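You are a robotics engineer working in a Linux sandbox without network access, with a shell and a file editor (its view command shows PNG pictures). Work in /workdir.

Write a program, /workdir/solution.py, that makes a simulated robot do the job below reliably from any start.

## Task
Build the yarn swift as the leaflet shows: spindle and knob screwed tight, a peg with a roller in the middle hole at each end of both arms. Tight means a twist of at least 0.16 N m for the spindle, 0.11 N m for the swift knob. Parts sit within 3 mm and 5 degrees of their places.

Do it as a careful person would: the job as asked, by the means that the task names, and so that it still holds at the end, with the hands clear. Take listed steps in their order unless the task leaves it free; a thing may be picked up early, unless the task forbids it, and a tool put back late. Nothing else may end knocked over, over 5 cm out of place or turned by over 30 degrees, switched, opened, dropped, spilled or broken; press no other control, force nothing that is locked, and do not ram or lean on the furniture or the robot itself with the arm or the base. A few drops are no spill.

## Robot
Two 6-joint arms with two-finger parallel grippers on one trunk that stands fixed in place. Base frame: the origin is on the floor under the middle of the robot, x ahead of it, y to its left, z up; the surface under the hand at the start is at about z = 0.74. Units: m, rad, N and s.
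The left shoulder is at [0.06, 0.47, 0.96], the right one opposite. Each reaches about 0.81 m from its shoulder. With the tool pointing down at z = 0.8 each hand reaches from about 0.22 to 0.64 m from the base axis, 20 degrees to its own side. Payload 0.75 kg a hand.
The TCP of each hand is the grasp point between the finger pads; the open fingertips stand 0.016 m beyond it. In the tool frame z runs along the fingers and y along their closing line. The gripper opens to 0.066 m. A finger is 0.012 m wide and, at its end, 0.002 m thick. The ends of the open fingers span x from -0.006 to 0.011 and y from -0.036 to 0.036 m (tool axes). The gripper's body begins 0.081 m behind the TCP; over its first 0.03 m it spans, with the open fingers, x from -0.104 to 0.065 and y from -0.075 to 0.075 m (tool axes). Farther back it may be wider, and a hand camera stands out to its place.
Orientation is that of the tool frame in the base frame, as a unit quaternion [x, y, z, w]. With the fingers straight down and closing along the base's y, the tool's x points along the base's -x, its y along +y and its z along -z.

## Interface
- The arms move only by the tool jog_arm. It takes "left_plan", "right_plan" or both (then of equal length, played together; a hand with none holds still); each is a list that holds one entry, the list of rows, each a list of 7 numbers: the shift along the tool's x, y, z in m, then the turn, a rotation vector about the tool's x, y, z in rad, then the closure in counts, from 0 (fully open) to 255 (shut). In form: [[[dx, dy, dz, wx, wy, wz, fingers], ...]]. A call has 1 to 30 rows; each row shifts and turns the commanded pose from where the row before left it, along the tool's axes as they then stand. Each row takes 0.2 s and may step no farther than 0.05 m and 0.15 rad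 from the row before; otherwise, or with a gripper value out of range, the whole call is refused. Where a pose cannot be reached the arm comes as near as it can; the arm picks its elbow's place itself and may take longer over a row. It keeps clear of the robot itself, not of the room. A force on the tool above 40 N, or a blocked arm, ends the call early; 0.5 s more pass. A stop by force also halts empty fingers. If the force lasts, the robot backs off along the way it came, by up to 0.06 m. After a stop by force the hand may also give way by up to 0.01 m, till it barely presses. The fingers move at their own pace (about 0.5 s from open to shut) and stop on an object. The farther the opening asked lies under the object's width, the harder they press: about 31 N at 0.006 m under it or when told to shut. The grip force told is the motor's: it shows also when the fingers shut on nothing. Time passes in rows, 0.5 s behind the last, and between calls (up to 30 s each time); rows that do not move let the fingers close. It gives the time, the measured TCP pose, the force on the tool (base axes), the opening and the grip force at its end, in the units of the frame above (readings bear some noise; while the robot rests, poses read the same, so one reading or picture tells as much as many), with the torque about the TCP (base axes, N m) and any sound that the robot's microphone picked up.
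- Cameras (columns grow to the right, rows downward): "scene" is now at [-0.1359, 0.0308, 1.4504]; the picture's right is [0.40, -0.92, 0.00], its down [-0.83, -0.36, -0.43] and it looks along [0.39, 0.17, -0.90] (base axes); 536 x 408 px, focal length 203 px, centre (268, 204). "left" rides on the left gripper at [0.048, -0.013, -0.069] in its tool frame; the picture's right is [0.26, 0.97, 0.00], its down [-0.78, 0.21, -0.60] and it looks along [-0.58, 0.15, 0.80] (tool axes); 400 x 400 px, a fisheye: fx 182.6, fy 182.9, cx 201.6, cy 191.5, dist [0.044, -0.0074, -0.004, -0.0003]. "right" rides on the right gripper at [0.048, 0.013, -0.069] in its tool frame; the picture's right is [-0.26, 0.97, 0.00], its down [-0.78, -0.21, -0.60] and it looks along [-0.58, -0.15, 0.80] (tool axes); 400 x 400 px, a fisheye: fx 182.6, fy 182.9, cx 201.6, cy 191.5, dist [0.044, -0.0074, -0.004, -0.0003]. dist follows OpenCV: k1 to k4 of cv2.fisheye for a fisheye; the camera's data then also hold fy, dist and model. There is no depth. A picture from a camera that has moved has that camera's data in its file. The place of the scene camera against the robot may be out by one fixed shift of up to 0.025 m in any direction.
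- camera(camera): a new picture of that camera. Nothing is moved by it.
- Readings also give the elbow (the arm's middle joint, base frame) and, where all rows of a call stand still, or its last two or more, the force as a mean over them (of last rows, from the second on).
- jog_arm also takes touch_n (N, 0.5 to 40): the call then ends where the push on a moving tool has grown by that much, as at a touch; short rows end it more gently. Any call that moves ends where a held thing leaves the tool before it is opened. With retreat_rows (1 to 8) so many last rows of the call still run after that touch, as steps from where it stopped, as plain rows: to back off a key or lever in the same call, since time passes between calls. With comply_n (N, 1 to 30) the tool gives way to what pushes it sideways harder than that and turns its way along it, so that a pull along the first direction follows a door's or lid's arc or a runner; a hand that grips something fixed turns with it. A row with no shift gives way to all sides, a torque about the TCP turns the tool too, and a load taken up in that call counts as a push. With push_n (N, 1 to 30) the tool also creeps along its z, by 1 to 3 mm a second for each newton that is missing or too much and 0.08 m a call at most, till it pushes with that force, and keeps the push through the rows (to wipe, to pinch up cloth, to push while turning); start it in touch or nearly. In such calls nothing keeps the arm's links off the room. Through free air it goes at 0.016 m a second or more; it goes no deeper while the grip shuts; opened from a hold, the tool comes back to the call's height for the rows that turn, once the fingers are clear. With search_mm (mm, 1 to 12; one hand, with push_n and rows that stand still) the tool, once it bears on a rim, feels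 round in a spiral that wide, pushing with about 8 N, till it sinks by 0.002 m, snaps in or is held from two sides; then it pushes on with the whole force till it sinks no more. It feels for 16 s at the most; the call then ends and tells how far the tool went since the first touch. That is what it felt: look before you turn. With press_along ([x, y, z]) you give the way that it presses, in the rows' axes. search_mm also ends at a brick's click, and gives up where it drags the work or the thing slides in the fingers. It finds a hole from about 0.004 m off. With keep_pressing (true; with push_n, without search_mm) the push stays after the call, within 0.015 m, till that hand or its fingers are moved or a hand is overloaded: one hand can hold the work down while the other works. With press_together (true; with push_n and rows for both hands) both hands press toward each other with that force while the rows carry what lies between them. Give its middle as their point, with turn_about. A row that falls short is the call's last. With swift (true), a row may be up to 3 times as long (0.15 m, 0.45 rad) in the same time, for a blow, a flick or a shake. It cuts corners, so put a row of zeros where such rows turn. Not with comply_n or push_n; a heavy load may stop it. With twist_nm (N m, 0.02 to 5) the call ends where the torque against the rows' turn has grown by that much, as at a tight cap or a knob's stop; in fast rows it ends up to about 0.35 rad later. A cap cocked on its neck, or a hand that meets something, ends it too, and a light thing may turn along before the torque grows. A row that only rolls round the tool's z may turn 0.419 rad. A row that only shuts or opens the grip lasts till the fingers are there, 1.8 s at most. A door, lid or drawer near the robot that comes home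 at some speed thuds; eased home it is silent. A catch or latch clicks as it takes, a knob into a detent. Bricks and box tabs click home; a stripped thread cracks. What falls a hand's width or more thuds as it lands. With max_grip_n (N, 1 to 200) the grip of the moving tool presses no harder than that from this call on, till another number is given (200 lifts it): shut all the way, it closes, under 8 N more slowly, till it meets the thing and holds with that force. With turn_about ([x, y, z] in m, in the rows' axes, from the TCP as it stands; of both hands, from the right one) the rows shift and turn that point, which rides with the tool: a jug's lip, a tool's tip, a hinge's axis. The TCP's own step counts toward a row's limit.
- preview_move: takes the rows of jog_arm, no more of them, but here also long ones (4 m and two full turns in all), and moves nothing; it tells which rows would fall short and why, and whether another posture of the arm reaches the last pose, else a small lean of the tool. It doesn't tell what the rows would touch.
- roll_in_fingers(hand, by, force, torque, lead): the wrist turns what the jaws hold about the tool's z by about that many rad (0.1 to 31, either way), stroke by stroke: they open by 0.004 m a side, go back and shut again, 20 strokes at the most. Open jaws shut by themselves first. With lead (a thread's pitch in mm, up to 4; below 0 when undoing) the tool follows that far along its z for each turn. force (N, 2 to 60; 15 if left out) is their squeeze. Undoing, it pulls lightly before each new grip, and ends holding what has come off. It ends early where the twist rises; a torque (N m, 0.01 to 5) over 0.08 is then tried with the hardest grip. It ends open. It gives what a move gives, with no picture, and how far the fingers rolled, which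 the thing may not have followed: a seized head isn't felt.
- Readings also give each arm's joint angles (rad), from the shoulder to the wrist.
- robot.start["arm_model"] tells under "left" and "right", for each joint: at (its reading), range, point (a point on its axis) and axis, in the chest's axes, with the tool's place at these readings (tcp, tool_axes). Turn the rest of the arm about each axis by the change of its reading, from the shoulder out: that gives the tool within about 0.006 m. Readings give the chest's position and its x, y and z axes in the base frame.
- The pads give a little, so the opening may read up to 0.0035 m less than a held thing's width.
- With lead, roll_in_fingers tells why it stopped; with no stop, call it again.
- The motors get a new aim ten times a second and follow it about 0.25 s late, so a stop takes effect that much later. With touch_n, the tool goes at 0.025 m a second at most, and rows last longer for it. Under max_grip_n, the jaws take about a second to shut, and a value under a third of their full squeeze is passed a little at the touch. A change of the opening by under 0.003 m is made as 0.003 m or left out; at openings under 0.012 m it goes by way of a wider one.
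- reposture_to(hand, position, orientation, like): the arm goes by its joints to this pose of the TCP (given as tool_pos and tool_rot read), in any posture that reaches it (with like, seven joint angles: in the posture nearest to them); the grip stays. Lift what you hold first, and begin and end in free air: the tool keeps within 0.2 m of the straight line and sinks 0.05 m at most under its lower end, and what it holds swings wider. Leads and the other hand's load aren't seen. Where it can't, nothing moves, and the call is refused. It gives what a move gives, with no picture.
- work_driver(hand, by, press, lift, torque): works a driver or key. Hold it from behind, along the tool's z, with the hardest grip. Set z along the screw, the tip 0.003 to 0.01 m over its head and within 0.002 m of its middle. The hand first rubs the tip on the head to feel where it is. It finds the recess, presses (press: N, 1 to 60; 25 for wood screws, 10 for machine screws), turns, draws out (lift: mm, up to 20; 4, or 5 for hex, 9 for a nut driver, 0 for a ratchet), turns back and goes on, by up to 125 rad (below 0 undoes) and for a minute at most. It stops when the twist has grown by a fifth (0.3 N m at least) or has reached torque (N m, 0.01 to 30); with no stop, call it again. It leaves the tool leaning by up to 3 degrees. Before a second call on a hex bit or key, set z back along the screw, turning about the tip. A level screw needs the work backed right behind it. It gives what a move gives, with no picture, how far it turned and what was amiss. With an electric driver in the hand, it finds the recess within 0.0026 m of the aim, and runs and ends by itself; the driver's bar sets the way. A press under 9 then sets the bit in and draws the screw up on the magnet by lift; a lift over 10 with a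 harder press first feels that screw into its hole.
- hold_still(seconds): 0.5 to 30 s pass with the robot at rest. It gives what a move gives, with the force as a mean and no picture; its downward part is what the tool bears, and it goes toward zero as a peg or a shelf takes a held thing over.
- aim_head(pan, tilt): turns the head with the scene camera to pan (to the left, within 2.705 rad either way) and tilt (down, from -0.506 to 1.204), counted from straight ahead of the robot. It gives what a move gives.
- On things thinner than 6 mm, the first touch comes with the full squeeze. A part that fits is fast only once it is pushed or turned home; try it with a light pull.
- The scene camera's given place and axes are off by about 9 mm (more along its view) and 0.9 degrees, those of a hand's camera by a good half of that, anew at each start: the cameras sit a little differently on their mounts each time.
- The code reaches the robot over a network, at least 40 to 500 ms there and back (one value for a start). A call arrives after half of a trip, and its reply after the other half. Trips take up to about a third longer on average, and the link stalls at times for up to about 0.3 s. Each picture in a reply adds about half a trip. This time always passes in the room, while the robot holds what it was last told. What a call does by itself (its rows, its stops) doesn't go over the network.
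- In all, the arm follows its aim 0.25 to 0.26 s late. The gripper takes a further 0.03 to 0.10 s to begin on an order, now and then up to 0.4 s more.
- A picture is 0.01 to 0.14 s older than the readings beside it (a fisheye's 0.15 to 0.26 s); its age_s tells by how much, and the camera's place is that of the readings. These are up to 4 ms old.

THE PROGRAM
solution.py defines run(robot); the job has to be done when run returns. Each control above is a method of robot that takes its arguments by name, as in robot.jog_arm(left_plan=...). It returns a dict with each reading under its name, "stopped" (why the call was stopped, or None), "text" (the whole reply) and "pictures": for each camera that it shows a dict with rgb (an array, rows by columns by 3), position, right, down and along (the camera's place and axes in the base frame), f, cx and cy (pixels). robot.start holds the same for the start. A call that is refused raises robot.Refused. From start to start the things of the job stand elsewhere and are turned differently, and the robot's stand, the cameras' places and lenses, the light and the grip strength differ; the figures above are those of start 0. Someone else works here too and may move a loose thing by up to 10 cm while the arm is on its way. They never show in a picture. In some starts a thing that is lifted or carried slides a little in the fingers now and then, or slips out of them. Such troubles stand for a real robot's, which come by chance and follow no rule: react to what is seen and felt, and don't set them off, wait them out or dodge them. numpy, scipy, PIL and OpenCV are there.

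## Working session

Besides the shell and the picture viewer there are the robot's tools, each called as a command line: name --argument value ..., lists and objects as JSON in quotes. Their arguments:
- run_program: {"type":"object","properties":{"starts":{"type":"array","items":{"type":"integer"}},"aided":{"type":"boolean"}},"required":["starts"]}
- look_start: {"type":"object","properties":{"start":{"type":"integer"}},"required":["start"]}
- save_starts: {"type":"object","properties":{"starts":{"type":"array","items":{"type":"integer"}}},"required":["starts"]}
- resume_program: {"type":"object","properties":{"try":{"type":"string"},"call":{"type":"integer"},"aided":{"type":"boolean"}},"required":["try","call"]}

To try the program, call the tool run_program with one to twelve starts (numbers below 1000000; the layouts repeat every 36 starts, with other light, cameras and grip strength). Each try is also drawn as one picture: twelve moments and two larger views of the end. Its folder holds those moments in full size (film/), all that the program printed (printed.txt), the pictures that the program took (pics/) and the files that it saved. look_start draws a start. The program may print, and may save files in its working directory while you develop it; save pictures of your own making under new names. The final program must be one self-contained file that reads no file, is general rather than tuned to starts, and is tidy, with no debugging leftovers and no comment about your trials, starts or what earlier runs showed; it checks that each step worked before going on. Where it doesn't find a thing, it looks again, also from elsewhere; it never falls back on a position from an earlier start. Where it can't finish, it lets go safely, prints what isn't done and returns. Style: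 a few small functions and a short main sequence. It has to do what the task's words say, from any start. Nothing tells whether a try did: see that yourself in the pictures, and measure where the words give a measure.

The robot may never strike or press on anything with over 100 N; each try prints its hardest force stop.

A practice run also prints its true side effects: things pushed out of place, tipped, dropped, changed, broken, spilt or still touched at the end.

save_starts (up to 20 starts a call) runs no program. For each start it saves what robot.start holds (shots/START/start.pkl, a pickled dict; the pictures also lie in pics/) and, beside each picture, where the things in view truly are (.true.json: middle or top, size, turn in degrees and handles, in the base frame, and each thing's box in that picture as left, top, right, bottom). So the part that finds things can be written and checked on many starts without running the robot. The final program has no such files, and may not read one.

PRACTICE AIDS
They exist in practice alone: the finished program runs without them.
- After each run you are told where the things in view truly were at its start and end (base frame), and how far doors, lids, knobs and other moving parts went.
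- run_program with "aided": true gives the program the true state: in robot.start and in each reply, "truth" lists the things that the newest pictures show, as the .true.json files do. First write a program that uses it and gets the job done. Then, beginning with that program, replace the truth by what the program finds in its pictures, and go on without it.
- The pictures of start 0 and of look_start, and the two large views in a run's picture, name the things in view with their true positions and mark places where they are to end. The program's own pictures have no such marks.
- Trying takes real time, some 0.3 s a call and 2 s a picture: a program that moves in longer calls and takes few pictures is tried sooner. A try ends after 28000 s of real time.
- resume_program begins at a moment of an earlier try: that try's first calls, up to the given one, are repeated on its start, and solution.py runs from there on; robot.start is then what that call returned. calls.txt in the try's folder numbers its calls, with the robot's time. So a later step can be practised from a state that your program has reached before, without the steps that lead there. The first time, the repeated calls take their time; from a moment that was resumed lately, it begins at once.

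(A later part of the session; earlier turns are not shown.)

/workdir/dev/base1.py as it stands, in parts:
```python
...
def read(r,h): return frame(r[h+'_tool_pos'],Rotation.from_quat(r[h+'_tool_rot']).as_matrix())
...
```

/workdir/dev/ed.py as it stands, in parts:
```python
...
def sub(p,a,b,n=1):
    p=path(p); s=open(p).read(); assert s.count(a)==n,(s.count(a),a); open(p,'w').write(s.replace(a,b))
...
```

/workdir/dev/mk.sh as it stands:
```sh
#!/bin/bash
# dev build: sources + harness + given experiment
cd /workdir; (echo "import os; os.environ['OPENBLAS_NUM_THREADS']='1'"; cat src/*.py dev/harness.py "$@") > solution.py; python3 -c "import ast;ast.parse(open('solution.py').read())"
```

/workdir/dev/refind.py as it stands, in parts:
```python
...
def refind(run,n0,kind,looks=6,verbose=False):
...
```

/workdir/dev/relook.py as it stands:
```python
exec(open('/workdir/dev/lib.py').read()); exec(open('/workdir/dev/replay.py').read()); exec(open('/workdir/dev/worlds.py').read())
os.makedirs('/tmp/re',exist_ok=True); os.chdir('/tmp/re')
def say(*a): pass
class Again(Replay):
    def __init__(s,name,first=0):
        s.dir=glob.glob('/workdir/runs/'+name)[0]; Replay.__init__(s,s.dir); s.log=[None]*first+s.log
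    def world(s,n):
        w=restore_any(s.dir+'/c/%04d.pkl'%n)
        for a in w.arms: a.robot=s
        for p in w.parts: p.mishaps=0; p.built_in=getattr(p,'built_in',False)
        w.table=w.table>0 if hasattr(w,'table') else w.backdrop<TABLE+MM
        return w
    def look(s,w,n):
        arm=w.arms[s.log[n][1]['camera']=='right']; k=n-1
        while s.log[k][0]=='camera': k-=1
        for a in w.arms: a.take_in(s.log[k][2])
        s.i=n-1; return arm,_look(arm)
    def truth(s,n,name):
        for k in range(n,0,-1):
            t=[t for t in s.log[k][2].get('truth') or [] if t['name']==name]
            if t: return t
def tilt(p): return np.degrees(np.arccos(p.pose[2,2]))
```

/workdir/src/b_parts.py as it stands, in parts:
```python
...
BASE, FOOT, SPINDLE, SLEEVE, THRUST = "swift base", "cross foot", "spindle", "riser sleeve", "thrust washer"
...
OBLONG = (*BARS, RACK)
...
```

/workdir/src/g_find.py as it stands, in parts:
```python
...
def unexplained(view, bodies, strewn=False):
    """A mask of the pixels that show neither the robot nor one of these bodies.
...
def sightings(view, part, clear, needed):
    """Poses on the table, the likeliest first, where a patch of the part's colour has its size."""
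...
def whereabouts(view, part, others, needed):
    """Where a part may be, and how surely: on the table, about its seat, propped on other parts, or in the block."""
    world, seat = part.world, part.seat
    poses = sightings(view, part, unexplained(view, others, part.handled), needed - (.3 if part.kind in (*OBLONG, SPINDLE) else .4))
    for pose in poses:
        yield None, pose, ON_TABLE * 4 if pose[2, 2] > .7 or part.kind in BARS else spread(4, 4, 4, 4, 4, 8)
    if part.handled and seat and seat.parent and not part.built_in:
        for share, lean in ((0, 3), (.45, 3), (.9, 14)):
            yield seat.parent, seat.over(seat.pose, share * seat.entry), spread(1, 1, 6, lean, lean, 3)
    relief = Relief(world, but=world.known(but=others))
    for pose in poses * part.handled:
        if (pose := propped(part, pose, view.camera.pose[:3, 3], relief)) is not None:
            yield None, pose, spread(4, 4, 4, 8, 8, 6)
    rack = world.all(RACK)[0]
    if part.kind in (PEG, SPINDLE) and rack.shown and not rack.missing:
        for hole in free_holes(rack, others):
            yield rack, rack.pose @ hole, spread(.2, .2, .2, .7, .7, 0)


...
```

```bash
cd /workdir && cat src/h_*.py
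```

```text
# ---------------------------------------------------------------- looking around

# Places of the hand (x, y and yaw in degrees) from which the cameras see all of the table.
POSTS = [(.34, .82, 0), (.48, .8, 90), (.5, .58, 90), (.58, .6, 0), (.33, .47, 0), (.48, .4, -90), (.55, .2, 0),
         (.43, .17, -90), (.32, .12, 0), (.32, -.05, 0), (.32, -.28, 0), (.45, -.33, 90), (.55, -.14, 0), (.42, -.12, 90)]
FAR_POSTS = [(.72, .7, -60), (.7, .15, -60), (.72, -.3, 20)]


def facing(arm, point, yaw=0., tilt=0.):
    """A pose with the fingers down, tilted away from the shoulder."""
    away = heading(point - shoulder(arm.side))
    return frame(point) @ turned(Z, away) @ turned(Y, -tilt * DEG) @ turned(Z, yaw * DEG - away) @ DOWN


def park(arm):
    rest = facing(arm, np.array([.38, .12 + .48 * arm.side, .97]))
    if norm(gap(arm.pose, rest)[:3]) > .05:
        travel(arm, rest)


def go(arm, pose):
    """Clears the other hand away and moves this one to a pose in free air."""
    park(arm.other)
    travel(arm, pose)
    arm.regain_aim()


def calibrate(arm):
    """Finds the hand's camera, if need be with the fingers before other backgrounds."""
    def attempt():
        arm.regain_aim()
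        if arm.find_camera():
            return True
        go(arm, facing(arm, np.array([.38, .15 + .35 * arm.side, .97]), arm.world.random.uniform(-90, 90)))

    persist(arm.world, attempt)


def look_from(world, x, y, yaw, needed=.7):
    """Seeks the missing parts from high over a place, or from as near to it as a hand comes."""
    arm = world.arms[int(y < 0)]
    away = np.array([max(x, .3), y, .96]) - shoulder(arm.side)
    poses = np.array([facing(arm, shoulder(arm.side) + unit(away) * reach, yaw, np.interp(reach, (.52, .72), (0, 45)))
                      for reach in min(norm(away), .7) - np.arange(0, .2, .02)])
    go(arm, poses[np.argmax(Relief(world).room(apply(poses, np.vstack([HOUSING, TIP])), .03) > .02)])
    arm.grip(WIDE)
    view = arm.picture()
    world.follow(view)
    spot_missing(view, world, needed)
    tell_apart(view, world.all(BASE) + world.all(FOOT))
    tell_apart(view, world.all(PALE) + world.all(RED))
    return view


def find_missing(world):
    """Looks for missing parts where they last were, then all over the table, each round from other places."""
    for needed, shift in ((.7, (-.02, .03, 25)), (.62, (.03, -.04, -25)), (.55, (-.05, 0, 50))):
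        last_seen = [(*part.centre[:2], yaw) for yaw in (0, 80) for part in world.known() if part.missing]
        for post in last_seen[:4] + POSTS[::-1] + FAR_POSTS:
            missing = [part.kind for part in world.parts if part.missing]
            if not missing:
                return True
            say('MISSING', missing)  #dev
            look_from(world, *np.add(post, shift), needed)
        for part in world.known():
            part.handled |= part.missing  # it may have been knocked over
    raise DeadEnd(f"the {missing[0]} is not to be found")


# ---------------------------------------------------------------- handling a part

GRIPPED = spread(.8, .3, .6, .2, .5, .3)  # how far a part may shift as the fingers shut on it
IN_FINGERS = spread(.25, .03, .25, .05, .25, .05)  # and then between two looks
IN_SEAT = spread(.5, .5, 1.5, 1, 1, 1)
PLAY = {BASE: 1.5 * ON_TABLE, RACK: 2 * ON_TABLE, FOOT: spread(.1, .1, 0, 0, 0, .7),
        PALE: spread(.1, .1, 0, .4, .4, 3), RED: spread(.1, .1, 0, .2, .2, .7)}
ENGAGED = {FOOT: 18, ROLLER: 40}  # mm past its entry from which a part slides home by itself, if not 8
RETRIES = np.array([(0, 0), (1.5, 0), (-1.5, 0), (0, 1.5), (0, -1.5)]) * MM  # shifts across the tool


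class Seat:
    """Where a part belongs on another one, or on the table; entry is the height in mm at which they first meet."""

    def __init__(self, parent, local, entry=0.):
        self.parent, self.local, self.entry = parent, local, entry * MM

    pose = Node.pose
    beside, stages = np.eye(4), []  # where a part enters and what it passes through, against its final pose

    def over(self, pose, height):
        """A pose drawn back along the seat's axis."""
        return frame(height * (self.pose[:3, 2] if self.parent else Z)) @ pose

    def miss(self, part):
        """The step from the nearest of the part's right poses to its actual one."""
        return min((gap(twin, part.pose) for twin in twins(part, self.pose)), key=norm)

    def has(self, part):
        miss = self.miss(part)
        near = norm(miss[:3] / (3, 3, 5)) < (1 if self.parent else 5) * MM and norm(miss[3:5]) < 6 * DEG
        return near and part.parent is self.parent and not part.missing

    def receive(self, arm, tool):
        """Lowers the held part until the tool has this pose, feeling around where it catches.

        Tells if it is in, or so far in that it slides home by itself.
        """
        roller, height, stirs = arm.load.kind == ROLLER, height_over(arm, tool), 0
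        guided = max(self.entry - ENGAGED.get(arm.load.kind, 8) * MM, 2.5 * MM) if self.parent else np.inf
        while height > 1.2 * MM:
            step = min(9 * MM, height + MM)
            arm.line(self.over(tool, height - step), .003)
            before, height = height, height_over(arm, tool)
            say('sink', 0, height / MM, mm(gap(self.over(tool, height), arm.pose)), arm.force)  #dev
            while before - height < .45 * step:
                if height < guided or stirs == 3:
                    return height < guided
                stirs += 1
                stir(arm, self.over(tool, height + MM), (3 + 2 * stirs if roller else 1.5 + stirs) * MM)
                before, height = height, height_over(arm, tool)
                say('sink', stirs, height / MM, mm(gap(self.over(tool, height), arm.pose)), arm.force)  #dev
        arm.run(arm.joints_for(np.array([tool] * 3)), 4 if self.parent and not roller else 1)
        return True

    def expect(self, part):
        """Notes where a part should come to rest once it is let go."""
        pose = part.pose @ raised(DOWN, part.high[2]) if part.pose[2, 2] < -.7 else part.pose
        if self.parent:
            upright = turn_onto(pose[:3, 2], self.pose[:3, 2]) @ pose[:3, :3]
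            part.put(self.parent, frame(self.pose[:3, 3], upright), IN_SEAT + abs(self.miss(part)[2]) * np.eye(6)[2] / 2)
        elif pose[2, 2] < .7:
            part.put(None, resting(part, part.centre, heading(pose[:3, 2]), True), spread(5, 5, .3, .5, .5, 5), part.centre)
        else:
            part.put(None, resting(part, part.centre, heading(pose[:3, 0]), 2 * (self.pose[2, 2] < -.7)), ON_TABLE)


def height_over(arm, tool):
    return apply(arm.pose, TIP)[2] - apply(tool, TIP)[2]


def stir(arm, tool, radius):
    """Circles and twists about a pose while pushing down lightly."""
    turns = np.arange(1, 25) * np.pi / 4
    steps = np.c_[np.cos(turns), np.sin(turns), np.zeros((24, 3)), 8 * np.sin(turns * .6)]
    arm.run(arm.joints_for(nudge(tool, steps * radius * np.sin(turns / 6)[:, None])), 4)


def top_of(part):
    return max(apply(member.pose, solid.corners)[:, 2].max() for member in part.family() for solid in member.solids)


def unsettle(part, scale=1.):
    """Allows for the shifts that a touch brings about in all that is joined to this part."""
    for member in part.lineage()[-1].family():
        clamped = member.kind == FOOT and part.world.all(SPINDLE)[0].built_in
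        if member.kind in PLAY and not clamped:
            member.loosen(scale * PLAY[member.kind])


def sees(arm, part, scale):
    """Looks whether a part is where it is thought to be; a larger shift is believed only if it fits clearly better."""
    world, view, held = arm.world, arm.picture(), part.parent in arm.world.arms
    doubt = IN_FINGERS if held else IN_SEAT * (not part.built_in) if part.parent or part.pose[2, 2] < .995 else ON_TABLE
    witnesses = [other for other in part.lineage() if other is part or other.kind == RACK]
    before, fits = world.memory(), []
    for more, belief in zip((0, 8, 25) if held else (0, 4, 10), (1, .72, .65)):
        world.recall(before)
        part.loosen((scale + more) * doubt, TIP if held else None)
        if more and isinstance(part.parent, Part):
            unsettle(part, more / 4)
        found = max([other.found for other in world.follow(view) if other in witnesses], default=0)
        found *= part.shown < 20 or part.found > .1
        fits.append((found * belief, world.memory()))
        if found > (.65 if held else .5):
            break
    merit, memory = max(fits, key=lambda fit: fit[0])
    if merit != fits[0][0] or merit < .35: say('NOT SEEN' if merit < .35 else 'SHIFTED', part.kind, part.shown, [round(float(f[0]), 2) for f in fits])  #dev
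    world.recall(memory if merit > .35 else fits[0][1])
    return merit > .35


def lose(part):
    """Gives a part up for lost, and with it the block that it stood in."""
    root = part.lineage()[-1]
    for member in root.family() if root.kind == RACK else [part]:
        member.missing = root.parent is None
    part.mishaps += 1
    raise Trouble(f"the {part.kind} is not where it was thought to be")


def see(arm, part, scale):
    if not sees(arm, part, scale):
        lose(part)
    if part.found < .6: say('WEAK', part.kind, part.shown, part.found, __import__('sys')._getframe(1).f_code.co_name, getattr(part.parent, 'kind', part.parent and 'held'))  #dev


def see_from_both_sides(arm, part):
    above = arm.pose
    for side in (1, -1):
        arm.line(above @ frame((.01, side * .045, 0)))
        sees(arm, part, 0)
    arm.line(above)


def watch(arm, part):
    """Looks from the side at what the other hand holds, whose own camera hardly sees it tip in the fingers."""
    world, holder = arm.world, arm.other.pose
    corners = apply(holder, np.vstack([HOUSING, TIP])) / MM + 30 * np.array([X, Y, -X, -Y])[:, None]
    hand = Body([Solid(np.vstack(corners), "finger", step=999)], np.eye(4))
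    posts, cost = [], []
    for distance, swing, tilt in itertools.product((.18, .21, .24, .28), (0, -.35, .35, -.7, .7), (20, 35, 50)):
        sight = rot((heading(part.centre - shoulder(arm.side)) + swing) * Z) @ X
        posts.append(facing(arm, part.centre - distance * sight + .11 * Z, heading(sight) / DEG, tilt))
        cost.append(10 * distance - 3 * abs(sight @ holder[:3, 1]))
    cost = np.array(cost) + strain(arm, np.array(posts), WIDE, Relief(world, more=[hand]))
    for best in np.argsort(cost)[:8]:
        if cost[best] < 4 and not arm.load and len(way := way_to(arm, posts[best], [hand])):
            arm.grip(WIDE)
            arm.run(way)
            before = world.memory()
            if not sees(arm, part, 12):
                world.recall(before)
            say('WATCHED', cost[best], [int(x) for x in np.unravel_index(best, (4, 5, 3))], part.shown, part.found, mm(gap(before[1][world.nodes.index(part)]['local'], part.local)))  #dev
            return arm.run(way[::-1])


def withdrawn(tool, height):
    """A pose of the tool raised along its pads."""
    across = tool[:3, 1]
    return frame(np.multiply.outer(height, unit(Z - across[2] * across))) @ tool


def check_posture(arm, part):
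    """Tries from close by the other ways in which a part may rest, since from afar it may look alike in all."""
    world, view = arm.world, arm.picture()
    poses = [resting(part, part.centre, yaw, lying) for lying, yaws in postures(part) for yaw in yaws]
    merit, before = part.found + .05, world.memory()
    best = before
    for pose in poses:
        in_line = part.kind not in BARS or abs(pose[:3, 0] @ part.pose[:3, 0]) > .997
        if in_line and pose[:3, 2] @ part.pose[:3, 2] < .9:
            part.put(None, pose, 4 * ON_TABLE, part.centre)
            if world.fit(view, [part], merit):
                merit, best = part.found, world.memory()
            say('POSTURE', pose[2, 2], heading(pose[:3, 2]) / DEG, part.found, merit)  #dev
            world.recall(before)
    if best is not before:
        world.recall(best)
        raise Trouble(f"the {part.kind} lies another way")


def reach_for(arm, part, hold, grasp):
    """Brings the open fingers down around a part."""
    over = min(top_of(part) - apply(part.pose @ grasp, TIP)[2], .035) + .012
    arm.grip(hold.width + 16 * MM)
    go(arm, raised(part.pose @ grasp, over + .04))
    see(arm, part, 0)
    if part.kind in (*BARS, SLEEVE, THRUST, WASHER, KNOB) and part.handled and not part.parent:
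        check_posture(arm, part)
    for trust in (1, .5):
        arm.approach(withdrawn(part.pose @ grasp, over), trust)
    see(arm, part, .3)
    part.handled = True
    for height in (.009, .004, 0):
        arm.line(withdrawn(part.pose @ grasp, height), .005, .5 if height else 0)
        say('at grasp', (apply(arm.pose, TIP) - apply(part.pose @ grasp, TIP)) / MM)  #dev
        if height_over(arm, part.pose @ grasp) > height + 5 * MM:
            part.mishaps += 1
            raise Trouble(f"the fingers have met something beside the {part.kind}")


def squared(part, hold, tool):
    """The pose of a part once the shutting pads have centred it and turned its long axis their way."""
    across, axis = tool[:3, 1], part.pose[:3, 0 if hold.point[0] else 2]
    held = min(apply(part.pose, hold.point * [(1, 1, 1), (-1, 1, 1)]), key=lambda point: norm(point - tool[:3, 3]))
    turn = turn_onto(axis, unit(axis - axis @ across * across))
    return frame(held - (held - tool[:3, 3]) @ across * across, turn) @ frame(-held) @ part.pose


def lift(arm, part):
    """Lifts a gripped part, first drawing it out if it lies under the robot's plate; gives how far it slid in the fingers."""
    points, gripped = lattice(part.low, part.high, .02), part.local
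    inside = PLATE.high[:2] + .015 - abs(apply(part.pose, points)[:, :2])
    if (under := inside[(inside > 0).all(1), 0]).size:
        arm.line(frame((under.max(), 0, .008)) @ arm.pose, .005)
    arm.line(raised(arm.pose, .035), .005)
    sees(arm, part, 0)
    return norm(apply(part.local - gripped, points), axis=1).max()


def take(arm, part, hold, grasp):
    """Grips a part and lifts it; if it slides in the fingers, it goes back on the table."""
    reach_for(arm, part, hold, grasp)
    arm.grip(0)
    say('GRIP', part.kind, arm.opening / MM)  #dev
    unsettle(part)
    if abs(arm.opening + 1.5 * MM - hold.width) > 4 * MM:
        lose(part)
    place, tool = Seat(part.parent, part.local), arm.pose
    part.put(arm, squared(part, hold, tool), GRIPPED, TIP)
    if lift(arm, part) > .012 and not place.parent:
        arm.line(raised(arm.pose, -height_over(arm, tool)), .005)
        let_go(arm, part, place)
        raise Trouble(f"the {part.kind} slides in the fingers")


def line_up(arm, part, seat, twin, shift):
    """Holds the part just over its seat; gives the tool's pose with the part in place."""
    for attempt in range(7):
        if seat.parent and attempt > 1:
            unsettle(seat.parent, .25)
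        if not sees(arm, part, 1) and seat.parent and part.shown > 15:  # else the fingers hide it
            lose(part)
        if seat.parent and seat.parent.lineage()[-1].missing:
            raise Trouble("the swift is not where it was")
        tool = seat.pose @ twin @ inv(part.local)
        aside = shift @ [np.cross(tool[:3, 1], -Z), tool[:3, 1]]
        tool, miss = frame(aside) @ tool, apply(inv(seat.pose), (part.pose @ inv(twin))[:3, 3] - aside)
        say('LINE UP', miss / MM, gap(seat.pose, part.pose @ inv(twin))[3:] / DEG)  #dev
        if attempt > 1 and norm(miss[:2]) < (.5 + .12 * attempt) * MM or attempt and not seat.parent:
            break
        arm.approach(seat.over(tool, seat.entry + (.004 if attempt else .012)), 1 / min(attempt + 1, 3))
    if seat.parent and norm(miss[:2]) > 6 * MM:
        raise Trouble(f"the {part.kind} does not come into line")
    return tool


def let_go(arm, part, seat):
    """Opens the fingers, draws the hand up and sees where the part has come to rest."""
    arm.line(arm.pose)
    seat.expect(part)
    unsettle(part)
    arm.grip(arm.opening + 14 * MM)
    arm.line(withdrawn(arm.pose, .055), .01)
    see(arm, part, 0)


def placings(part, seat, relief):
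    """The strain of putting a held part on its seat, for each twin pose."""
    tools = np.array([twins(part, seat.pose @ stage) for stage in (np.eye(4), *seat.stages)]) @ inv(part.local)
    costs = strain(part.parent, raised(tools, 0 if seat.parent else .005), part.parent.opening + 12 * MM, relief)
    taken = not seat.parent and not relief.bare_under(part, seat.pose, 0)
    return costs[0] + costs[1:].sum(0).clip(0, 8) + NEVER * taken


def put_down(arm, part, seat):
    """Takes the held part to its seat and lowers it, each time a little elsewhere until it goes in."""
    cost = placings(part, seat, Relief(arm.world, but=part.family()))
    if cost.min() >= NEVER:
        raise Trouble(f"the {part.kind} cannot be put in place as it is held")
    twin = seat.beside @ inv(seat.pose) @ twins(part, seat.pose)[cost.argmin()]
    go(arm, seat.over(seat.pose @ twin @ inv(part.local), seat.entry + .035))
    for shift in RETRIES:
        if seat.parent and part.kind in (SPINDLE, PEG, ROLLER):
            sees(arm, part, 1)
            watch(arm.other, part)
        if seat.parent and part.kind == ROLLER:  # from straight above, it hides its peg
            seat.parent.loosen(spread(0, 0, 0, .7, .7, 0))
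            see_from_both_sides(arm, seat.parent)
        if seat.receive(arm, line_up(arm, part, seat, twin, shift)):
            let_go(arm, part, seat)
            say('PLACED', part.kind, mm(seat.miss(part)))  #dev
            return
        say('RETRY', part.kind)  #dev
        arm.line(seat.over(arm.pose, seat.entry + .025 - seat.miss(part)[2]), .005)
        part.loosen(GRIPPED * (1, 1, 1, 1, 6, 1), TIP)
        unsettle(seat.parent)
    raise Trouble(f"the {part.kind} does not go in")


def easiest(seats, cost):
    if not seats:
        raise DeadEnd("there is no room on the table")
    return min(seats, key=cost)


def set_aside(arm):
    """Puts what a hand holds on the table or back into the peg block, wherever that is easiest."""
    world, part, rack = arm.world, arm.load, arm.world.all(RACK)[0]
    relief = Relief(world, but=part.family())
    seats = [Seat(None, place) for place in stopovers(part, relief)]
    if part.kind in (PEG, SPINDLE):
        seats += [Seat(rack, hole, 18) for hole in free_holes(rack, world.known())]
    put_down(arm, part, easiest(seats, lambda seat: placings(part, seat, relief).min()))


def back_off(world):
    """After a mishap, lifts the hands clear and gives up for lost what they no longer hold."""
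    for arm in world.arms:
        if arm.load:
            arm.take_in(arm.robot.hold_still(seconds=1))
        if (part := arm.load) and arm.opening < EMPTY:
            part.put(None, resting(part, part.centre, heading(part.pose[:3, 0])), ON_TABLE)
            part.missing = True
        if not arm.load and arm.closure == 255:
            arm.grip(arm.opening + 12 * MM)
        if arm.pose[2, 3] < .94:
            arm.run(arm.joints_for(withdrawn(arm.pose, [.01, .02, .03, .04])).clip(LOWEST + .15, HIGHEST))
        arm.regain_aim()
    unsettle(world.all(BASE)[0])


def persist(world, attempt, times=8):
    """Repeats an attempt until it tells that its work is done, backing off after each mishap."""
    trouble = None
    for _ in range(times):
        try:
            if trouble:
                back_off(world)
            trouble = None
            if attempt():
                return
        except Trouble as mishap:
            trouble = mishap
            say('TROUBLE', trouble)  #dev
    raise DeadEnd(trouble or "it does not come out right")


def drag(part):
    """Slides a part that the fingers cannot get around into the open, with the shut fingertips on its top."""
    world, relief = part.world, Relief(part.world, but=[part])
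    ways = rot(np.outer(np.arange(16) * np.pi / 8, Z)) @ X
    poses = frame(np.multiply.outer((.015, .03, .05, .08), ways)) @ part.pose
    free = sum(relief.bare_under(part, poses, margin).sum(0) for margin in (0, .006, .01, .02, .035))
    way = ways[np.argmax(free + ways @ unit((.42, .3, TABLE) - part.centre))]
    aside = .03 * part.pose[:3, 0] if part.kind in BARS else .009 * way if abs(part.pose[2, 2]) > .7 else -.6 * part.high[1] * way
    top = frame(aside * (1, 1, 0) + (top_of(part) - part.centre[2]) * Z) @ turned(Z, heading(way))
    tools = np.vstack(top @ turned(Y, np.arange(-30, 41, 10)[:, None] * DEG) @ turned(Z, np.arange(8) * np.pi / 4) @ DOWN @ frame(-TIP))
    cost = np.array([strain(arm, frame(part.centre + .004 * Z) @ tools, 0, relief) for arm in world.arms])
    say('DRAG', part.kind, part.centre / MM, way, free.max(), cost.min())  #dev
    if part.parent or not free.max() or cost.min() >= NEVER:
        raise DeadEnd(f"no hand can get the {part.kind} to its place")
    arm, tool = world.arms[cost.min(1).argmin()], tools[cost.min(0).argmin()]
    go(arm, frame(part.centre) @ tool @ frame(-.08 * Z))
    arm.grip(WIDE)
    see(arm, part, 0)
    tool = frame(part.centre) @ tool
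    arm.grip(0)
    arm.approach(tool @ frame(-.02 * Z), 1)
    arm.line(tool, .004)
    part.handled = part.missing = True
    arm.run(arm.joints_for(frame(np.outer(np.linspace(-.015, .05, 14).clip(0), way)) @ tool), 5)
    say('DRAGGED', arm.force, (apply(arm.pose, TIP) - apply(tool, TIP)) / MM)  #dev
    arm.line(withdrawn(arm.pose, .055), .01)


def make_way(part, goal, waiting):
    """Moves aside as little as it takes for a hand to get at a part, but none of those that are waiting for that."""
    world, waiting = part.world, [*waiting, *part.lineage()]
    block = [member for other in world.known(but=waiting) if other.kind == RACK for member in other.family()]
    loose = [other for other in world.known(but=waiting + block) if other.parent is None and other.family() == [other]]
    small = [other for other in loose if other.kind not in BARS]
    arms = [other for other in loose if other.kind in (PALE, RED)]
    for others in (small, block, small + block, small + arms):
        cost, *_, grasp, _ = route(part, goal, without=others)
        if cost < NEVER:
            break
    else:
        return fetch_from_under_arms(part, goal) or drag(part)
    points = apply(part.pose @ grasp, np.vstack([HOUSING, finger_points(WIDE)]))
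    hand = Body([Solid(points[points[:, 2] < TABLE + .11] / MM, "finger", step=999)], np.eye(4))
    for other in others:
        if other.parent is None and Relief(world, but=world.known(but=other.family())).room(points, .01) < 4 * MM:
            relief = Relief(world, but=other.family(), more=[hand, Body(part.solids, goal)])
            first = holds(other, other.pose, Relief(world, but=other.family())).min(2)
            say('MAKE WAY', other.kind)  #dev
            seats = [Seat(None, place) for place in stopovers(other, relief)]
            bring(other, easiest(seats, lambda seat: (first + holds(other, seat.pose, relief).min(2)).min()), waiting)


def bring(part, seat, waiting=()):
    """Gets a part to its seat, from wherever it is, and the peg block back if that had to make way."""
    world, goals = part.world, []
    block, homes = world.all(RACK)[0], []

    def attempt():
        part.seat = seat
        if part.parent not in world.arms:
            find_missing(world)
            if seat.has(part):
                return True
            cost, arm, hold, grasp, stop = route(part, seat.pose)
            if cost >= NEVER:
                homes.append(Seat(None, block.pose))
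                make_way(part, seat.pose, waiting)
                return False
            goals[:] = [seat if stop is None else Seat(None, stop)] * 3
            take(arm, part, hold, grasp)
        if goals:
            put_down(part.parent, part, goals.pop())
        else:
            set_aside(part.parent)
        return seat.has(part)

    persist(world, attempt, 12)
    if homes and part is not block:
        bring(block, homes[0])
    checkpoint(world, 'done ' + part.kind)  #dev


def stack(part, seat):
    """Brings a part to a seat on which it is to stay."""
    bring(part, seat)
    part.build_in(seat.local[2, 3])
```

```bash
cd /workdir && cat src/i_*.py; cat dev/ed.py
```

```text
# ---------------------------------------------------------------- screwing, pressing and turning

SWING = 2.6  # rad that the wrist turns to either side


def stroke(arm, part, level, push, idle, goal, step):
    """Grips a screw part anew and turns it clockwise until the twist beyond the idle one reaches the goal.

    Gives the highest such twist that was felt steadily, and adds the readings of free running to idle.
    """
    def tools(angles):
        point = np.r_[part.pose[:2, 3], part.parent.pose[2, 3] + level]
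        return frame(point) @ turned(Z, heading(point - shoulder(arm.side)) + angles) @ DOWN @ frame(-TIP)

    loose = HOLDS[part.kind][0].width + 16 * MM
    if norm(apply(arm.pose, TIP) - apply(tools(0), TIP)) > .01:
        go(arm, raised(tools(SWING), .1))
        arm.grip(loose)
        see(arm, part, 0)
    else:
        arm.run(arm.joints_for(raised(tools(np.arange(SWING, arm.joints[5] - .14, -.14)[::-1]), .003)))
    arm.approach(raised(tools(SWING), .02), .5)
    see(arm, part, .3)
    arm.approach(tools(SWING), .5)
    arm.grip(0)
    angle, best, heavy = SWING, 0., 0.
    while angle > step - SWING and best < goal and heavy < 1.2:
        arm.run(arm.joints_for(tools(angle - step * np.array([1, 2, 3]) / 3)), push)
        angle, twist = angle - step, arm.twist - np.median(idle)
        if twist > .07:
            twist = arm.steady_twist() - np.median(idle)
        if twist > .06:
            best, heavy, step = max(best, twist), heavy + step, .1
            say('twist', angle, twist, arm.force, (apply(arm.pose, TIP)[2] - TABLE) / MM)  #dev
        elif not heavy:
            idle.append(arm.twist)
    say('STROKE', part.kind, part.local[2, 3] / MM, 'turned', SWING - angle, 'idle', np.median(idle), 'best', best, arm.force, (apply(arm.pose, TIP)[2] - TABLE) / MM, arm.opening / MM)  #dev
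    arm.line(arm.pose)
    arm.grip(loose)
    unsettle(part)
    return best


def screw_tight(arm, part, home, level, push, needed):
    """Screws a part down to its home height until two strokes have felt more than the needed twist."""
    idle, twists = [.04], []

    def attempt():
        goal, left = needed + max(.065 - .01 * len(twists), .01), part.local[2, 3] - home * MM
        twists.append(stroke(arm, part, level * MM, push, idle, goal, .1 if twists else .25 if left < 2 * MM else .42))
        if twists[-1] < .1:
            twists.clear()
            part.local = raised(part.local, -np.clip(left, 0, .8 * MM))
        return sum(twist > goal for twist in twists) > 1 and part.local[2, 3] < (home + min(len(twists), 4)) * MM

    persist(arm.world, attempt, 20)
    arm.line(raised(arm.pose, top_of(part) + .02 - apply(arm.pose, TIP)[2]), .01)
    part.build_in(home * MM)
    sees(arm, part, .3)
    checkpoint(arm.world, 'tight ' + part.kind)  #dev


class Notch(Seat):
    """The foot's close seat in the base, which is too light to be felt for.

    The foot straddles the base beside the notch, dips one edge in, pushes the far wall along a little and is levelled.
    """

    beside, stages = frame(-7 * MM * Y), [raised(turned(X, -18 * DEG), .01)]
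    dip = 5.5  # mm over its place; a little lower at each further try

    def receive(self, arm, tool):
        arm.line(raised(tool, .014), .003)
        say('astride', mm(gap(tool, arm.pose)), arm.force)  #dev
        if height_over(arm, tool) > .017:
            return False
        keys, edge = [(0, 14, 0), (0, self.dip, 18), (10, self.dip, 15), (15, self.dip - .5, 0)], np.array([0, 14, 10]) * MM
        self.dip = max(self.dip - 1.5, 2.5)
        course = np.vstack([np.linspace(*pair, 9)[1:] for pair in zip(keys, keys[1:])])
        steps = [frame(edge + (shift * Y + height * Z) * MM) @ turned(X, -roll * DEG) for shift, height, roll in course]
        tools = self.pose @ steps @ frame(-edge) @ inv(self.pose) @ tool
        arm.run(arm.joints_for(tools))
        say('levelled', mm(gap(tools[-1], arm.pose)), arm.force)  #dev
        self.parent.local = frame(self.miss(arm.load)[:3] * (1, 1, 0)) @ self.parent.local
        return super().receive(arm, raised(tools[-1], -.005))


class Hole(Seat):
    """A peg's tight hole in one of the swift's arms, which dips under a push."""

    def __init__(self, bar, x):
        super().__init__(bar, at(4, 0, x), 16)

    def has(self, peg):
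        """Whether the peg stands in the hole, deep or not."""
        miss = self.miss(peg)
        return peg.parent is self.parent and not peg.missing and norm(miss[:2]) < 4 * MM and norm(miss[3:5]) < 12 * DEG

    def bear_down(self, arm, tool, most, wiggle, beyond):
        """Pushes harder and harder toward this pose of the tool, going along with the dip; tells if the peg went in."""
        hub, mouth = apply(self.parent.pose, .01 * Z), apply(self.pose, .01 * Z)
        axis, turns = unit(np.cross(Z, mouth - hub)), np.arange(1, 13) * np.pi / 4
        leans = frame(R=rot(np.c_[np.cos(turns), np.sin(turns), 0 * turns] * np.sin(turns / 3)[:, None] * wiggle * DEG))

        def dipped(degrees, height, lean=np.eye(4)):
            return frame(hub) @ turned(axis, degrees * DEG) @ frame(mouth - hub) @ lean @ frame(-mouth) @ raised(tool, height)

        proud = height_over(arm, tool)
        arm.run(arm.joints_for(dipped(np.linspace(1, 4.5, 6), proud)))
        for push in np.arange(2, most + 1, 1.5):
            dip = 5 + .15 * push
            try:
                arm.run(arm.joints_for(dipped(dip, height_over(arm, dipped(dip, 0)), leans)), push)
            except Trouble:
                if proud > 12 * MM:
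                    raise
                break  # backing off with the peg stuck in its hole would drag the swift along
            proud = height_over(arm, dipped(dip, 0))
            say('press', push, proud / MM, arm.force, near_truth(self.pose[:3, 3]))  #dev
            if proud < -beyond or push > 6 and proud > 14.5 * MM:
                break
        arm.run(arm.joints_for(dipped(np.linspace(dip - 1, .5, 6), proud)))
        return proud < 14.5 * MM

    def receive(self, arm, tool):
        arm.line(raised(tool, 11 * MM), .003)
        return self.bear_down(arm, tool, most=14, wiggle=3, beyond=4 * MM)

    def expect(self, peg):
        peg.put(self.parent, raised(self.pose, MM), spread(.2, .2, 3, 1.5, 1.5, 0))


def press(peg, hole):
    """Pushes a peg, which the grip could not get all the way in, on with the shut fingertips."""
    world, top = peg.world, apply(hole.pose, peg.high * Z)
    ways = [(arm, facing(arm, top, heading(top - shoulder(arm.side)) / DEG, tilt) @ frame(-TIP - X * min(tilt / 2, 4) * MM))
            for arm in world.arms for tilt in (0, 8, 16, 24, 32, 40)]
    relief = Relief(world, but=[peg])
    arm, tool = min(ways, key=lambda way: strain(way[0], raised(way[1], [.05]), 0, relief) + norm(way[0].pose[:3, 3] - top))

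    def over_top(height):
        return frame(apply(peg.pose, peg.high * Z) - top + height * Z) @ tool

    go(arm, over_top(.035))
    arm.grip(WIDE)
    see_from_both_sides(arm, peg)
    say('PRESSED', mm(hole.miss(peg)), near_truth(top))  #dev
    if hole.miss(peg)[2] < 2.2 * MM or not hole.has(peg):
        return hole.has(peg)
    peg.mishaps += 1
    arm.grip(0)
    for trust in (1, .5):
        arm.approach(over_top(.025), trust)
    see(arm, peg, .3)
    arm.approach(over_top(.004), .5)
    arm.line(over_top(-.002), .002)
    hole.bear_down(arm, over_top(-hole.miss(peg)[2]), most=21.5, wiggle=.7, beyond=peg.mishaps * MM)
    arm.line(raised(tool, .045), .006)
    arm.grip(.03)
    hole.expect(peg)
    unsettle(peg)
    see(arm, peg, 0)
    return False


def turn_arms(arm, pale, yaw):
    """Turns the swift's arms, one of them between the open fingers, to this heading on the base."""
    def attempt():
        angle = wrap(yaw - heading(pale.local[:3, 0]))
        if abs(angle) < 3 * DEG:
            return True
        hub = frame(pale.pose[:3, 3]) @ turned(Z, heading(pale.pose[:3, 0]))
        cages = turned(Z, np.arange(4) * np.pi / 2)[:, None] @ frame((.075, 0, .011)) @ turned(Z, [0, np.pi]) @ DOWN @ frame(-TIP)
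        arcs = hub @ turned(Z, angle * np.sin(np.linspace(0, np.pi / 2, int(abs(angle) / .06) + 4))) @ np.vstack(cages)[:, None]
        relief = Relief(arm.world)
        arc = arcs[np.argmin(strain(arm, arcs[:, 0], .045, relief) + strain(arm, raised(arcs, .1), .045, relief).max(1))]
        grasp = inv(pale.pose) @ arc[0]
        bar = pale if abs(grasp[0, 3]) > abs(grasp[1, 3]) else arm.world.all(RED)[0]
        go(arm, raised(arc[0], .05))
        arm.grip(.05)
        see(arm, bar, 0)
        arm.approach(raised(pale.pose @ grasp, .02), 1)
        arm.line(pale.pose @ grasp, .005)
        arm.grip(.031)
        pale.local = pale.local @ turned(Z, angle)
        arm.run(arm.joints_for(arc))
        arm.grip(.05)
        arm.line(raised(arm.pose, .05), .01)
        unsettle(pale)
        see(arm, bar, 0)
        say('TURNED', heading(pale.local[:3, 0]) / DEG)  #dev

    persist(arm.world, attempt)


# ---------------------------------------------------------------- the place for the swift

def choose_site(base, foot):
    """A pose for the base where the arms can turn, both hands reach one end, and little has to be moved."""
    world = base.world
    small = [part for part in world.parts if part.kind not in OBLONG and part.parent is None]
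    spots = lattice((.39, .04, TABLE), (.5, .34, TABLE), .01)
    sites = frame(spots)[:, None] @ turned(Z, np.arange(-200, -20, 7.5) * DEG)
    fixed, everything = Relief(world, but=[base, foot, *small, *world.all(SPINDLE)]), Relief(world, but=[base, *small])
    sweep = np.vstack(apply(turned(Z, np.arange(120) * 3 * DEG), lattice((.06, 0, .06), (.196, 0, .06), .02)))
    cost = 2. * ~everything.bare_under(base, sites, .02)
    for margin, price in ((.008, NEVER), (.016, 1), (.03, .3)):
        cost += price * ((fixed.room(spots[:, None] + sweep, margin) < 0)[:, None] | ~fixed.bare_under(base, sites, margin)
                         | ~fixed.bare_under(foot, sites @ at(0, 90), margin))
    offsets = abs(apply(inv(sites), np.array([part.centre for part in small]))[..., :2])
    cost += .4 * ((offsets.max(-1) < .19) & (offsets.min(-1) < .055)).sum(-1)
    for point, side, reach in ((.15 * X, -1, .55), (0 * X, 1, .5)):
        cost += 12 * (norm((apply(sites, point[None]) - shoulder(side))[..., 0, :2], axis=-1) - reach).clip(0)
    say('SITE', cost.min(), mm(gap(np.eye(4), np.vstack(sites)[cost.argmin()])))  #dev
    if cost.min() >= NEVER:
        raise DeadEnd("there is no room for the swift")
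    return np.vstack(sites)[cost.argmin()]


def built_before(part, site):
    """The pose that a loose part will have in the swift, and the relief once all that comes before it is in place."""
    places = [(BASE, at(0)), (FOOT, at(0, 90)), (SPINDLE, at(7)), (SLEEVE, at(36)), (THRUST, at(56)), (PALE, at(64)),
              (RED, at(64, 90)), (WASHER, at(84)), (KNOB, at(101))]
    places += [(kind, at(z, yaw) @ at(0, 0, 150)) for kind, z in ((PEG, 68), (ROLLER, 84)) for yaw in (90, 180, 270, 0)]
    bodies = [Body(SHAPES[kind], site @ local) for kind, local in places]
    turn = max(number for number, (kind, _) in enumerate(places) if kind == part.kind)
    return bodies[turn].pose, Relief(part.world, but=[part], more=bodies[:turn])


def lay_ready(part, goal, then, in_the_way=False):
    """Moves a part to where it will be easy to fetch in a later relief, unless it is that already and not in the way."""
    first, last = holds(part, part.pose, Relief(part.world, but=[part])).min(2), holds(part, goal, then).min(2)
    staying = (holds(part, part.pose, then).min(2) + last).min() + NEVER * in_the_way
    if staying < 3:
        return
    places, best = stopovers(part, then), (staying, None)
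    for place in places:
        there = holds(part, place, then).min(2)
        best = min(best, (min((first + there).min(), 5) / 2 + min((there + last).min(), 9 + there.min()), place), key=lambda way: way[0])
    say('ASIDE', part.kind, staying, len(places), best[0])  #dev
    if best[1] is not None:
        bring(part, Seat(None, best[1]))
    elif in_the_way:
        raise DeadEnd(f"there is no room to put the {part.kind} aside")


def clear_site(world, site):
    """Moves aside the parts that lie where the stand will be."""
    for part in world.parts[::-1]:
        if part.kind not in (BASE, PALE, RED, RACK) and part.parent is None:
            ground = CORNER + CELL * np.argwhere(heights_of([part]).T > TABLE + MM)
            x, y = abs((ground - site[:2, 3]) @ site[:2, :2]).T
            covered = (x < .145) & (y < .029) | (part.kind != FOOT) & ((y < .145) & (x < .029) | (np.hypot(x, y) < .075))
            if covered.any():
                lay_ready(part, *built_before(part, site), in_the_way=True)


def fetch_from_under_arms(part, goal):
    """Turns the swift's arms away while a part under them is moved aside; tells if that was possible."""
    world, pale = part.world, part.world.all(PALE)[0]
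    if not pale.built_in or part.parent or not part.seat.parent:
        return False
    before, standing, cost = pale.local, [Body(member.solids, member.pose) for member in pale.family()], {}
    for angle in (30, -30, 45, -45, 15, -15):
        pale.local = before @ turned(Z, angle * DEG)
        cost[heading(pale.local[:3, 0])] = route(part, part.seat.pose)[0]
    pale.local, yaw = before, min(cost, key=cost.get)
    say('UNDER ARMS', part.kind, np.array(list(cost.values())))  #dev
    if cost[yaw] < NEVER:
        turn_arms(world.arms[0], pale, yaw)
        lay_ready(part, goal, Relief(world, but=[part], more=standing), in_the_way=True)
        turn_arms(world.arms[0], pale, heading(before[:3, 0]))
    return cost[yaw] < NEVER


def path(p): return p if p[0]=='/' else '/workdir/'+p if '/' in p else __import__('glob').glob('/workdir/src/%s*'%p)[0]
def sub(p,a,b,n=1):
    p=path(p); s=open(p).read(); assert s.count(a)==n,(s.count(a),a); open(p,'w').write(s.replace(a,b))
def span(p,a,b,new):
    p=path(p); s=open(p).read(); i=s.index(a); j=s.index(b,i+1) if b else len(s); open(p,'w').write(s[:i]+new+s[j:])
```

```bash
cd /workdir && cp -r src old/ctx13 && export OPENBLAS_NUM_THREADS=1 && python3 - <<'E'
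exec(open('dev/ed.py').read())
sub('g_',"""    poses = sightings(view, part, unexplained(view, others, part.handled), needed - (.3 if part.kind in (*OBLONG, SPINDLE) else .4))
""","""    slack = .5 if part.kind == SPINDLE and part.handled else .3 if part.kind in (*OBLONG, SPINDLE) else .4
    poses = sightings(view, part, unexplained(view, others, part.handled), needed - slack)
""")
E
bash dev/mk.sh; (time python3 dev/refind.py 60_start3604:184:spindle:30) > /tmp/a.txt 2>&1 & (cd /workdir; python3 dev/refind.py 60_start3601:159:spindle:30 60_start3619:171:spindle:25 > /tmp/b.txt 2>&1); wait; cat /tmp/a.txt /tmp/b.txt
```

```text
3604 184 spindle - - - - - - - - - - - - - !402mm/14° - - - - - - - - - - - - - - - - cpu 1.1

real	0m29.840s
user	0m28.343s
sys	0m1.005s
3601 159 spindle 7mm/3° - - - - - - 14mm/4° 10mm/5° - - - - - - - - - - 12mm/4° 12mm/4° - - !528mm/7° - - - 19mm/2° - 5mm/4° cpu 0.9
3619 171 spindle - - 17mm/13° - - - - - - - - !423mm/17° - - - - - - - 4mm/10° 5mm/7° cpu 0.8
```

```bash
cd /workdir && export OPENBLAS_NUM_THREADS=1 && python3 /tmp/t5.py && cat > /tmp/t6.py <<'E'
__name__='x'
exec(open('/workdir/dev/refind.py').read())
refind('*60_start3604',184,'spindle',30,True)
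refind('*60_start3601',159,'spindle',30,True)
refind('*60_start3619',171,'spindle',25,True)
E
python3 /tmp/t6.py
```

```text
*60_start3604 190 [0.2, 0.19, 0.19] ['98° 30/0.33 d0.57', '96° 27/0.49 d0.83', '94° 28/0.49 d0.77']
*60_start3604 192 [0.22, 0.2, 0.2] ['98° 25/0.19 d0.57', '80° 34/0.52 d0.86', '96° 38/0.39 d0.84']
*60_start3601 165 [0.31, 0.3, 0.29] ['81° 26/0.70 d0.94', '78° 30/0.71 d0.94', '71° 26/0.27 d0.72']
*60_start3601 167 [0.39, 0.39, 0.36] ['114° 14/0.12 d0.37', '123° 18/0.31 d0.59', '116° 18/0.34 d0.53']
*60_start3619 177 [0.27, 0.25, 0.25] ['101° 20/0.33 d0.20', '114° 15/0.09 d0.57', '114° 17/0.00 d0.54']
*60_start3619 179 [0.32, 0.29, 0.29] ['77° 29/0.71 d0.88', '90° 38/0.41 d0.85', '79° 32/0.71 d0.85']
   206 SPOT spindle [0.21, 0.21, 0.2] 13.54005772824877 0.7082823172246138 [455. -78. 751.] None None
   206 SPOT spindle [0.21, 0.21, 0.2] 12.087439543407417 0.8092668794059259 [455. -87. 751.] None None
   206 SPOT spindle [0.21, 0.21, 0.2] 16.89343376780679 0.727188329881377 [460. -65. 755.] [0.7, 0.8] False
   218 SPOT spindle [0.26, 0.25, 0.25] 22.14578053806114 0.7629848477460479 [428. 677. 748.] [0.86, 0.99] True
3604 184 spindle - - - - - - - - - - - - - !402mm/14° - - - - - - - - - - - - - - - - cpu 1.0
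   165 SPOT spindle [0.31, 0.3, 0.29] 26.26807503544419 0.734771837472554 [418. 234. 759.] [0.94, 0.94] True
   181 SPOT spindle [0.25, 0.23, 0.23] 20.6310835977795 0.7522123088711454 [420. 237. 749.] [0.95, 0.91] True
   183 SPOT spindle [0.37, 0.36, 0.33] 37.51528669140902 0.7259904424656591 [416. 235. 752.] [0.96, 0.84] True
   189 SPOT spindle [0.25, 0.24, 0.24] 9.470079826418608 0.8511489040897873 [502. 511. 740.] None None
   207 SPOT spindle [0.26, 0.25, 0.24] 27.35278884193285 0.7691738171609508 [417. 235. 751.] [0.96, 0.89] True
   209 SPOT spindle [0.24, 0.24, 0.24] 29.18091441559727 0.749471134487753 [411. 236. 749.] [0.86, 0.87] True
   216 SPOT spindle [0.28, 0.27, 0.26] 23.381496212009033 0.7657224022676423 [ 559. -270.  752.] [0.92, 0.99] True
   225 SPOT spindle [0.26, 0.25, 0.25] 30.05885653889574 0.7114143617337053 [426. 242. 750.] [0.82, 0.71] True
   229 SPOT spindle [0.38, 0.35, 0.34] 24.61763292105241 0.7440311391611818 [413. 234. 766.] [0.98, 0.83] True
3601 159 spindle 7mm/3° - - - - - - 14mm/4° 10mm/5° - - - - - - - - - - 12mm/4° 12mm/4° - - !528mm/7° - - - 19mm/2° - 5mm/4° cpu 0.8
   183 SPOT spindle [0.42, 0.39, 0.35] 24.694177518920107 0.7036740054718761 [385.  66. 763.] [0.84, 0.97] True
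   198 SPOT spindle [0.31, 0.31, 0.31] 10.137268192922058 0.7019754706100446 [450. 473. 750.] None None
   202 SPOT spindle [0.37, 0.35, 0.35] 24.631530254978408 0.7044873114607859 [464. 498. 749.] [0.8, 0.92] True
   220 SPOT spindle [0.29, 0.29, 0.29] 33.86467680328216 0.7618042562878696 [385.  79. 768.] [0.94, 0.8] True
   222 SPOT spindle [0.38, 0.34, 0.34] 28.547778241805624 0.8309474996927124 [387.  79. 767.] [0.91, 0.9] True
3619 171 spindle - - 17mm/13° - - - - - - - - !423mm/17° - - - - - - - 4mm/10° 5mm/7° cpu 0.9
```

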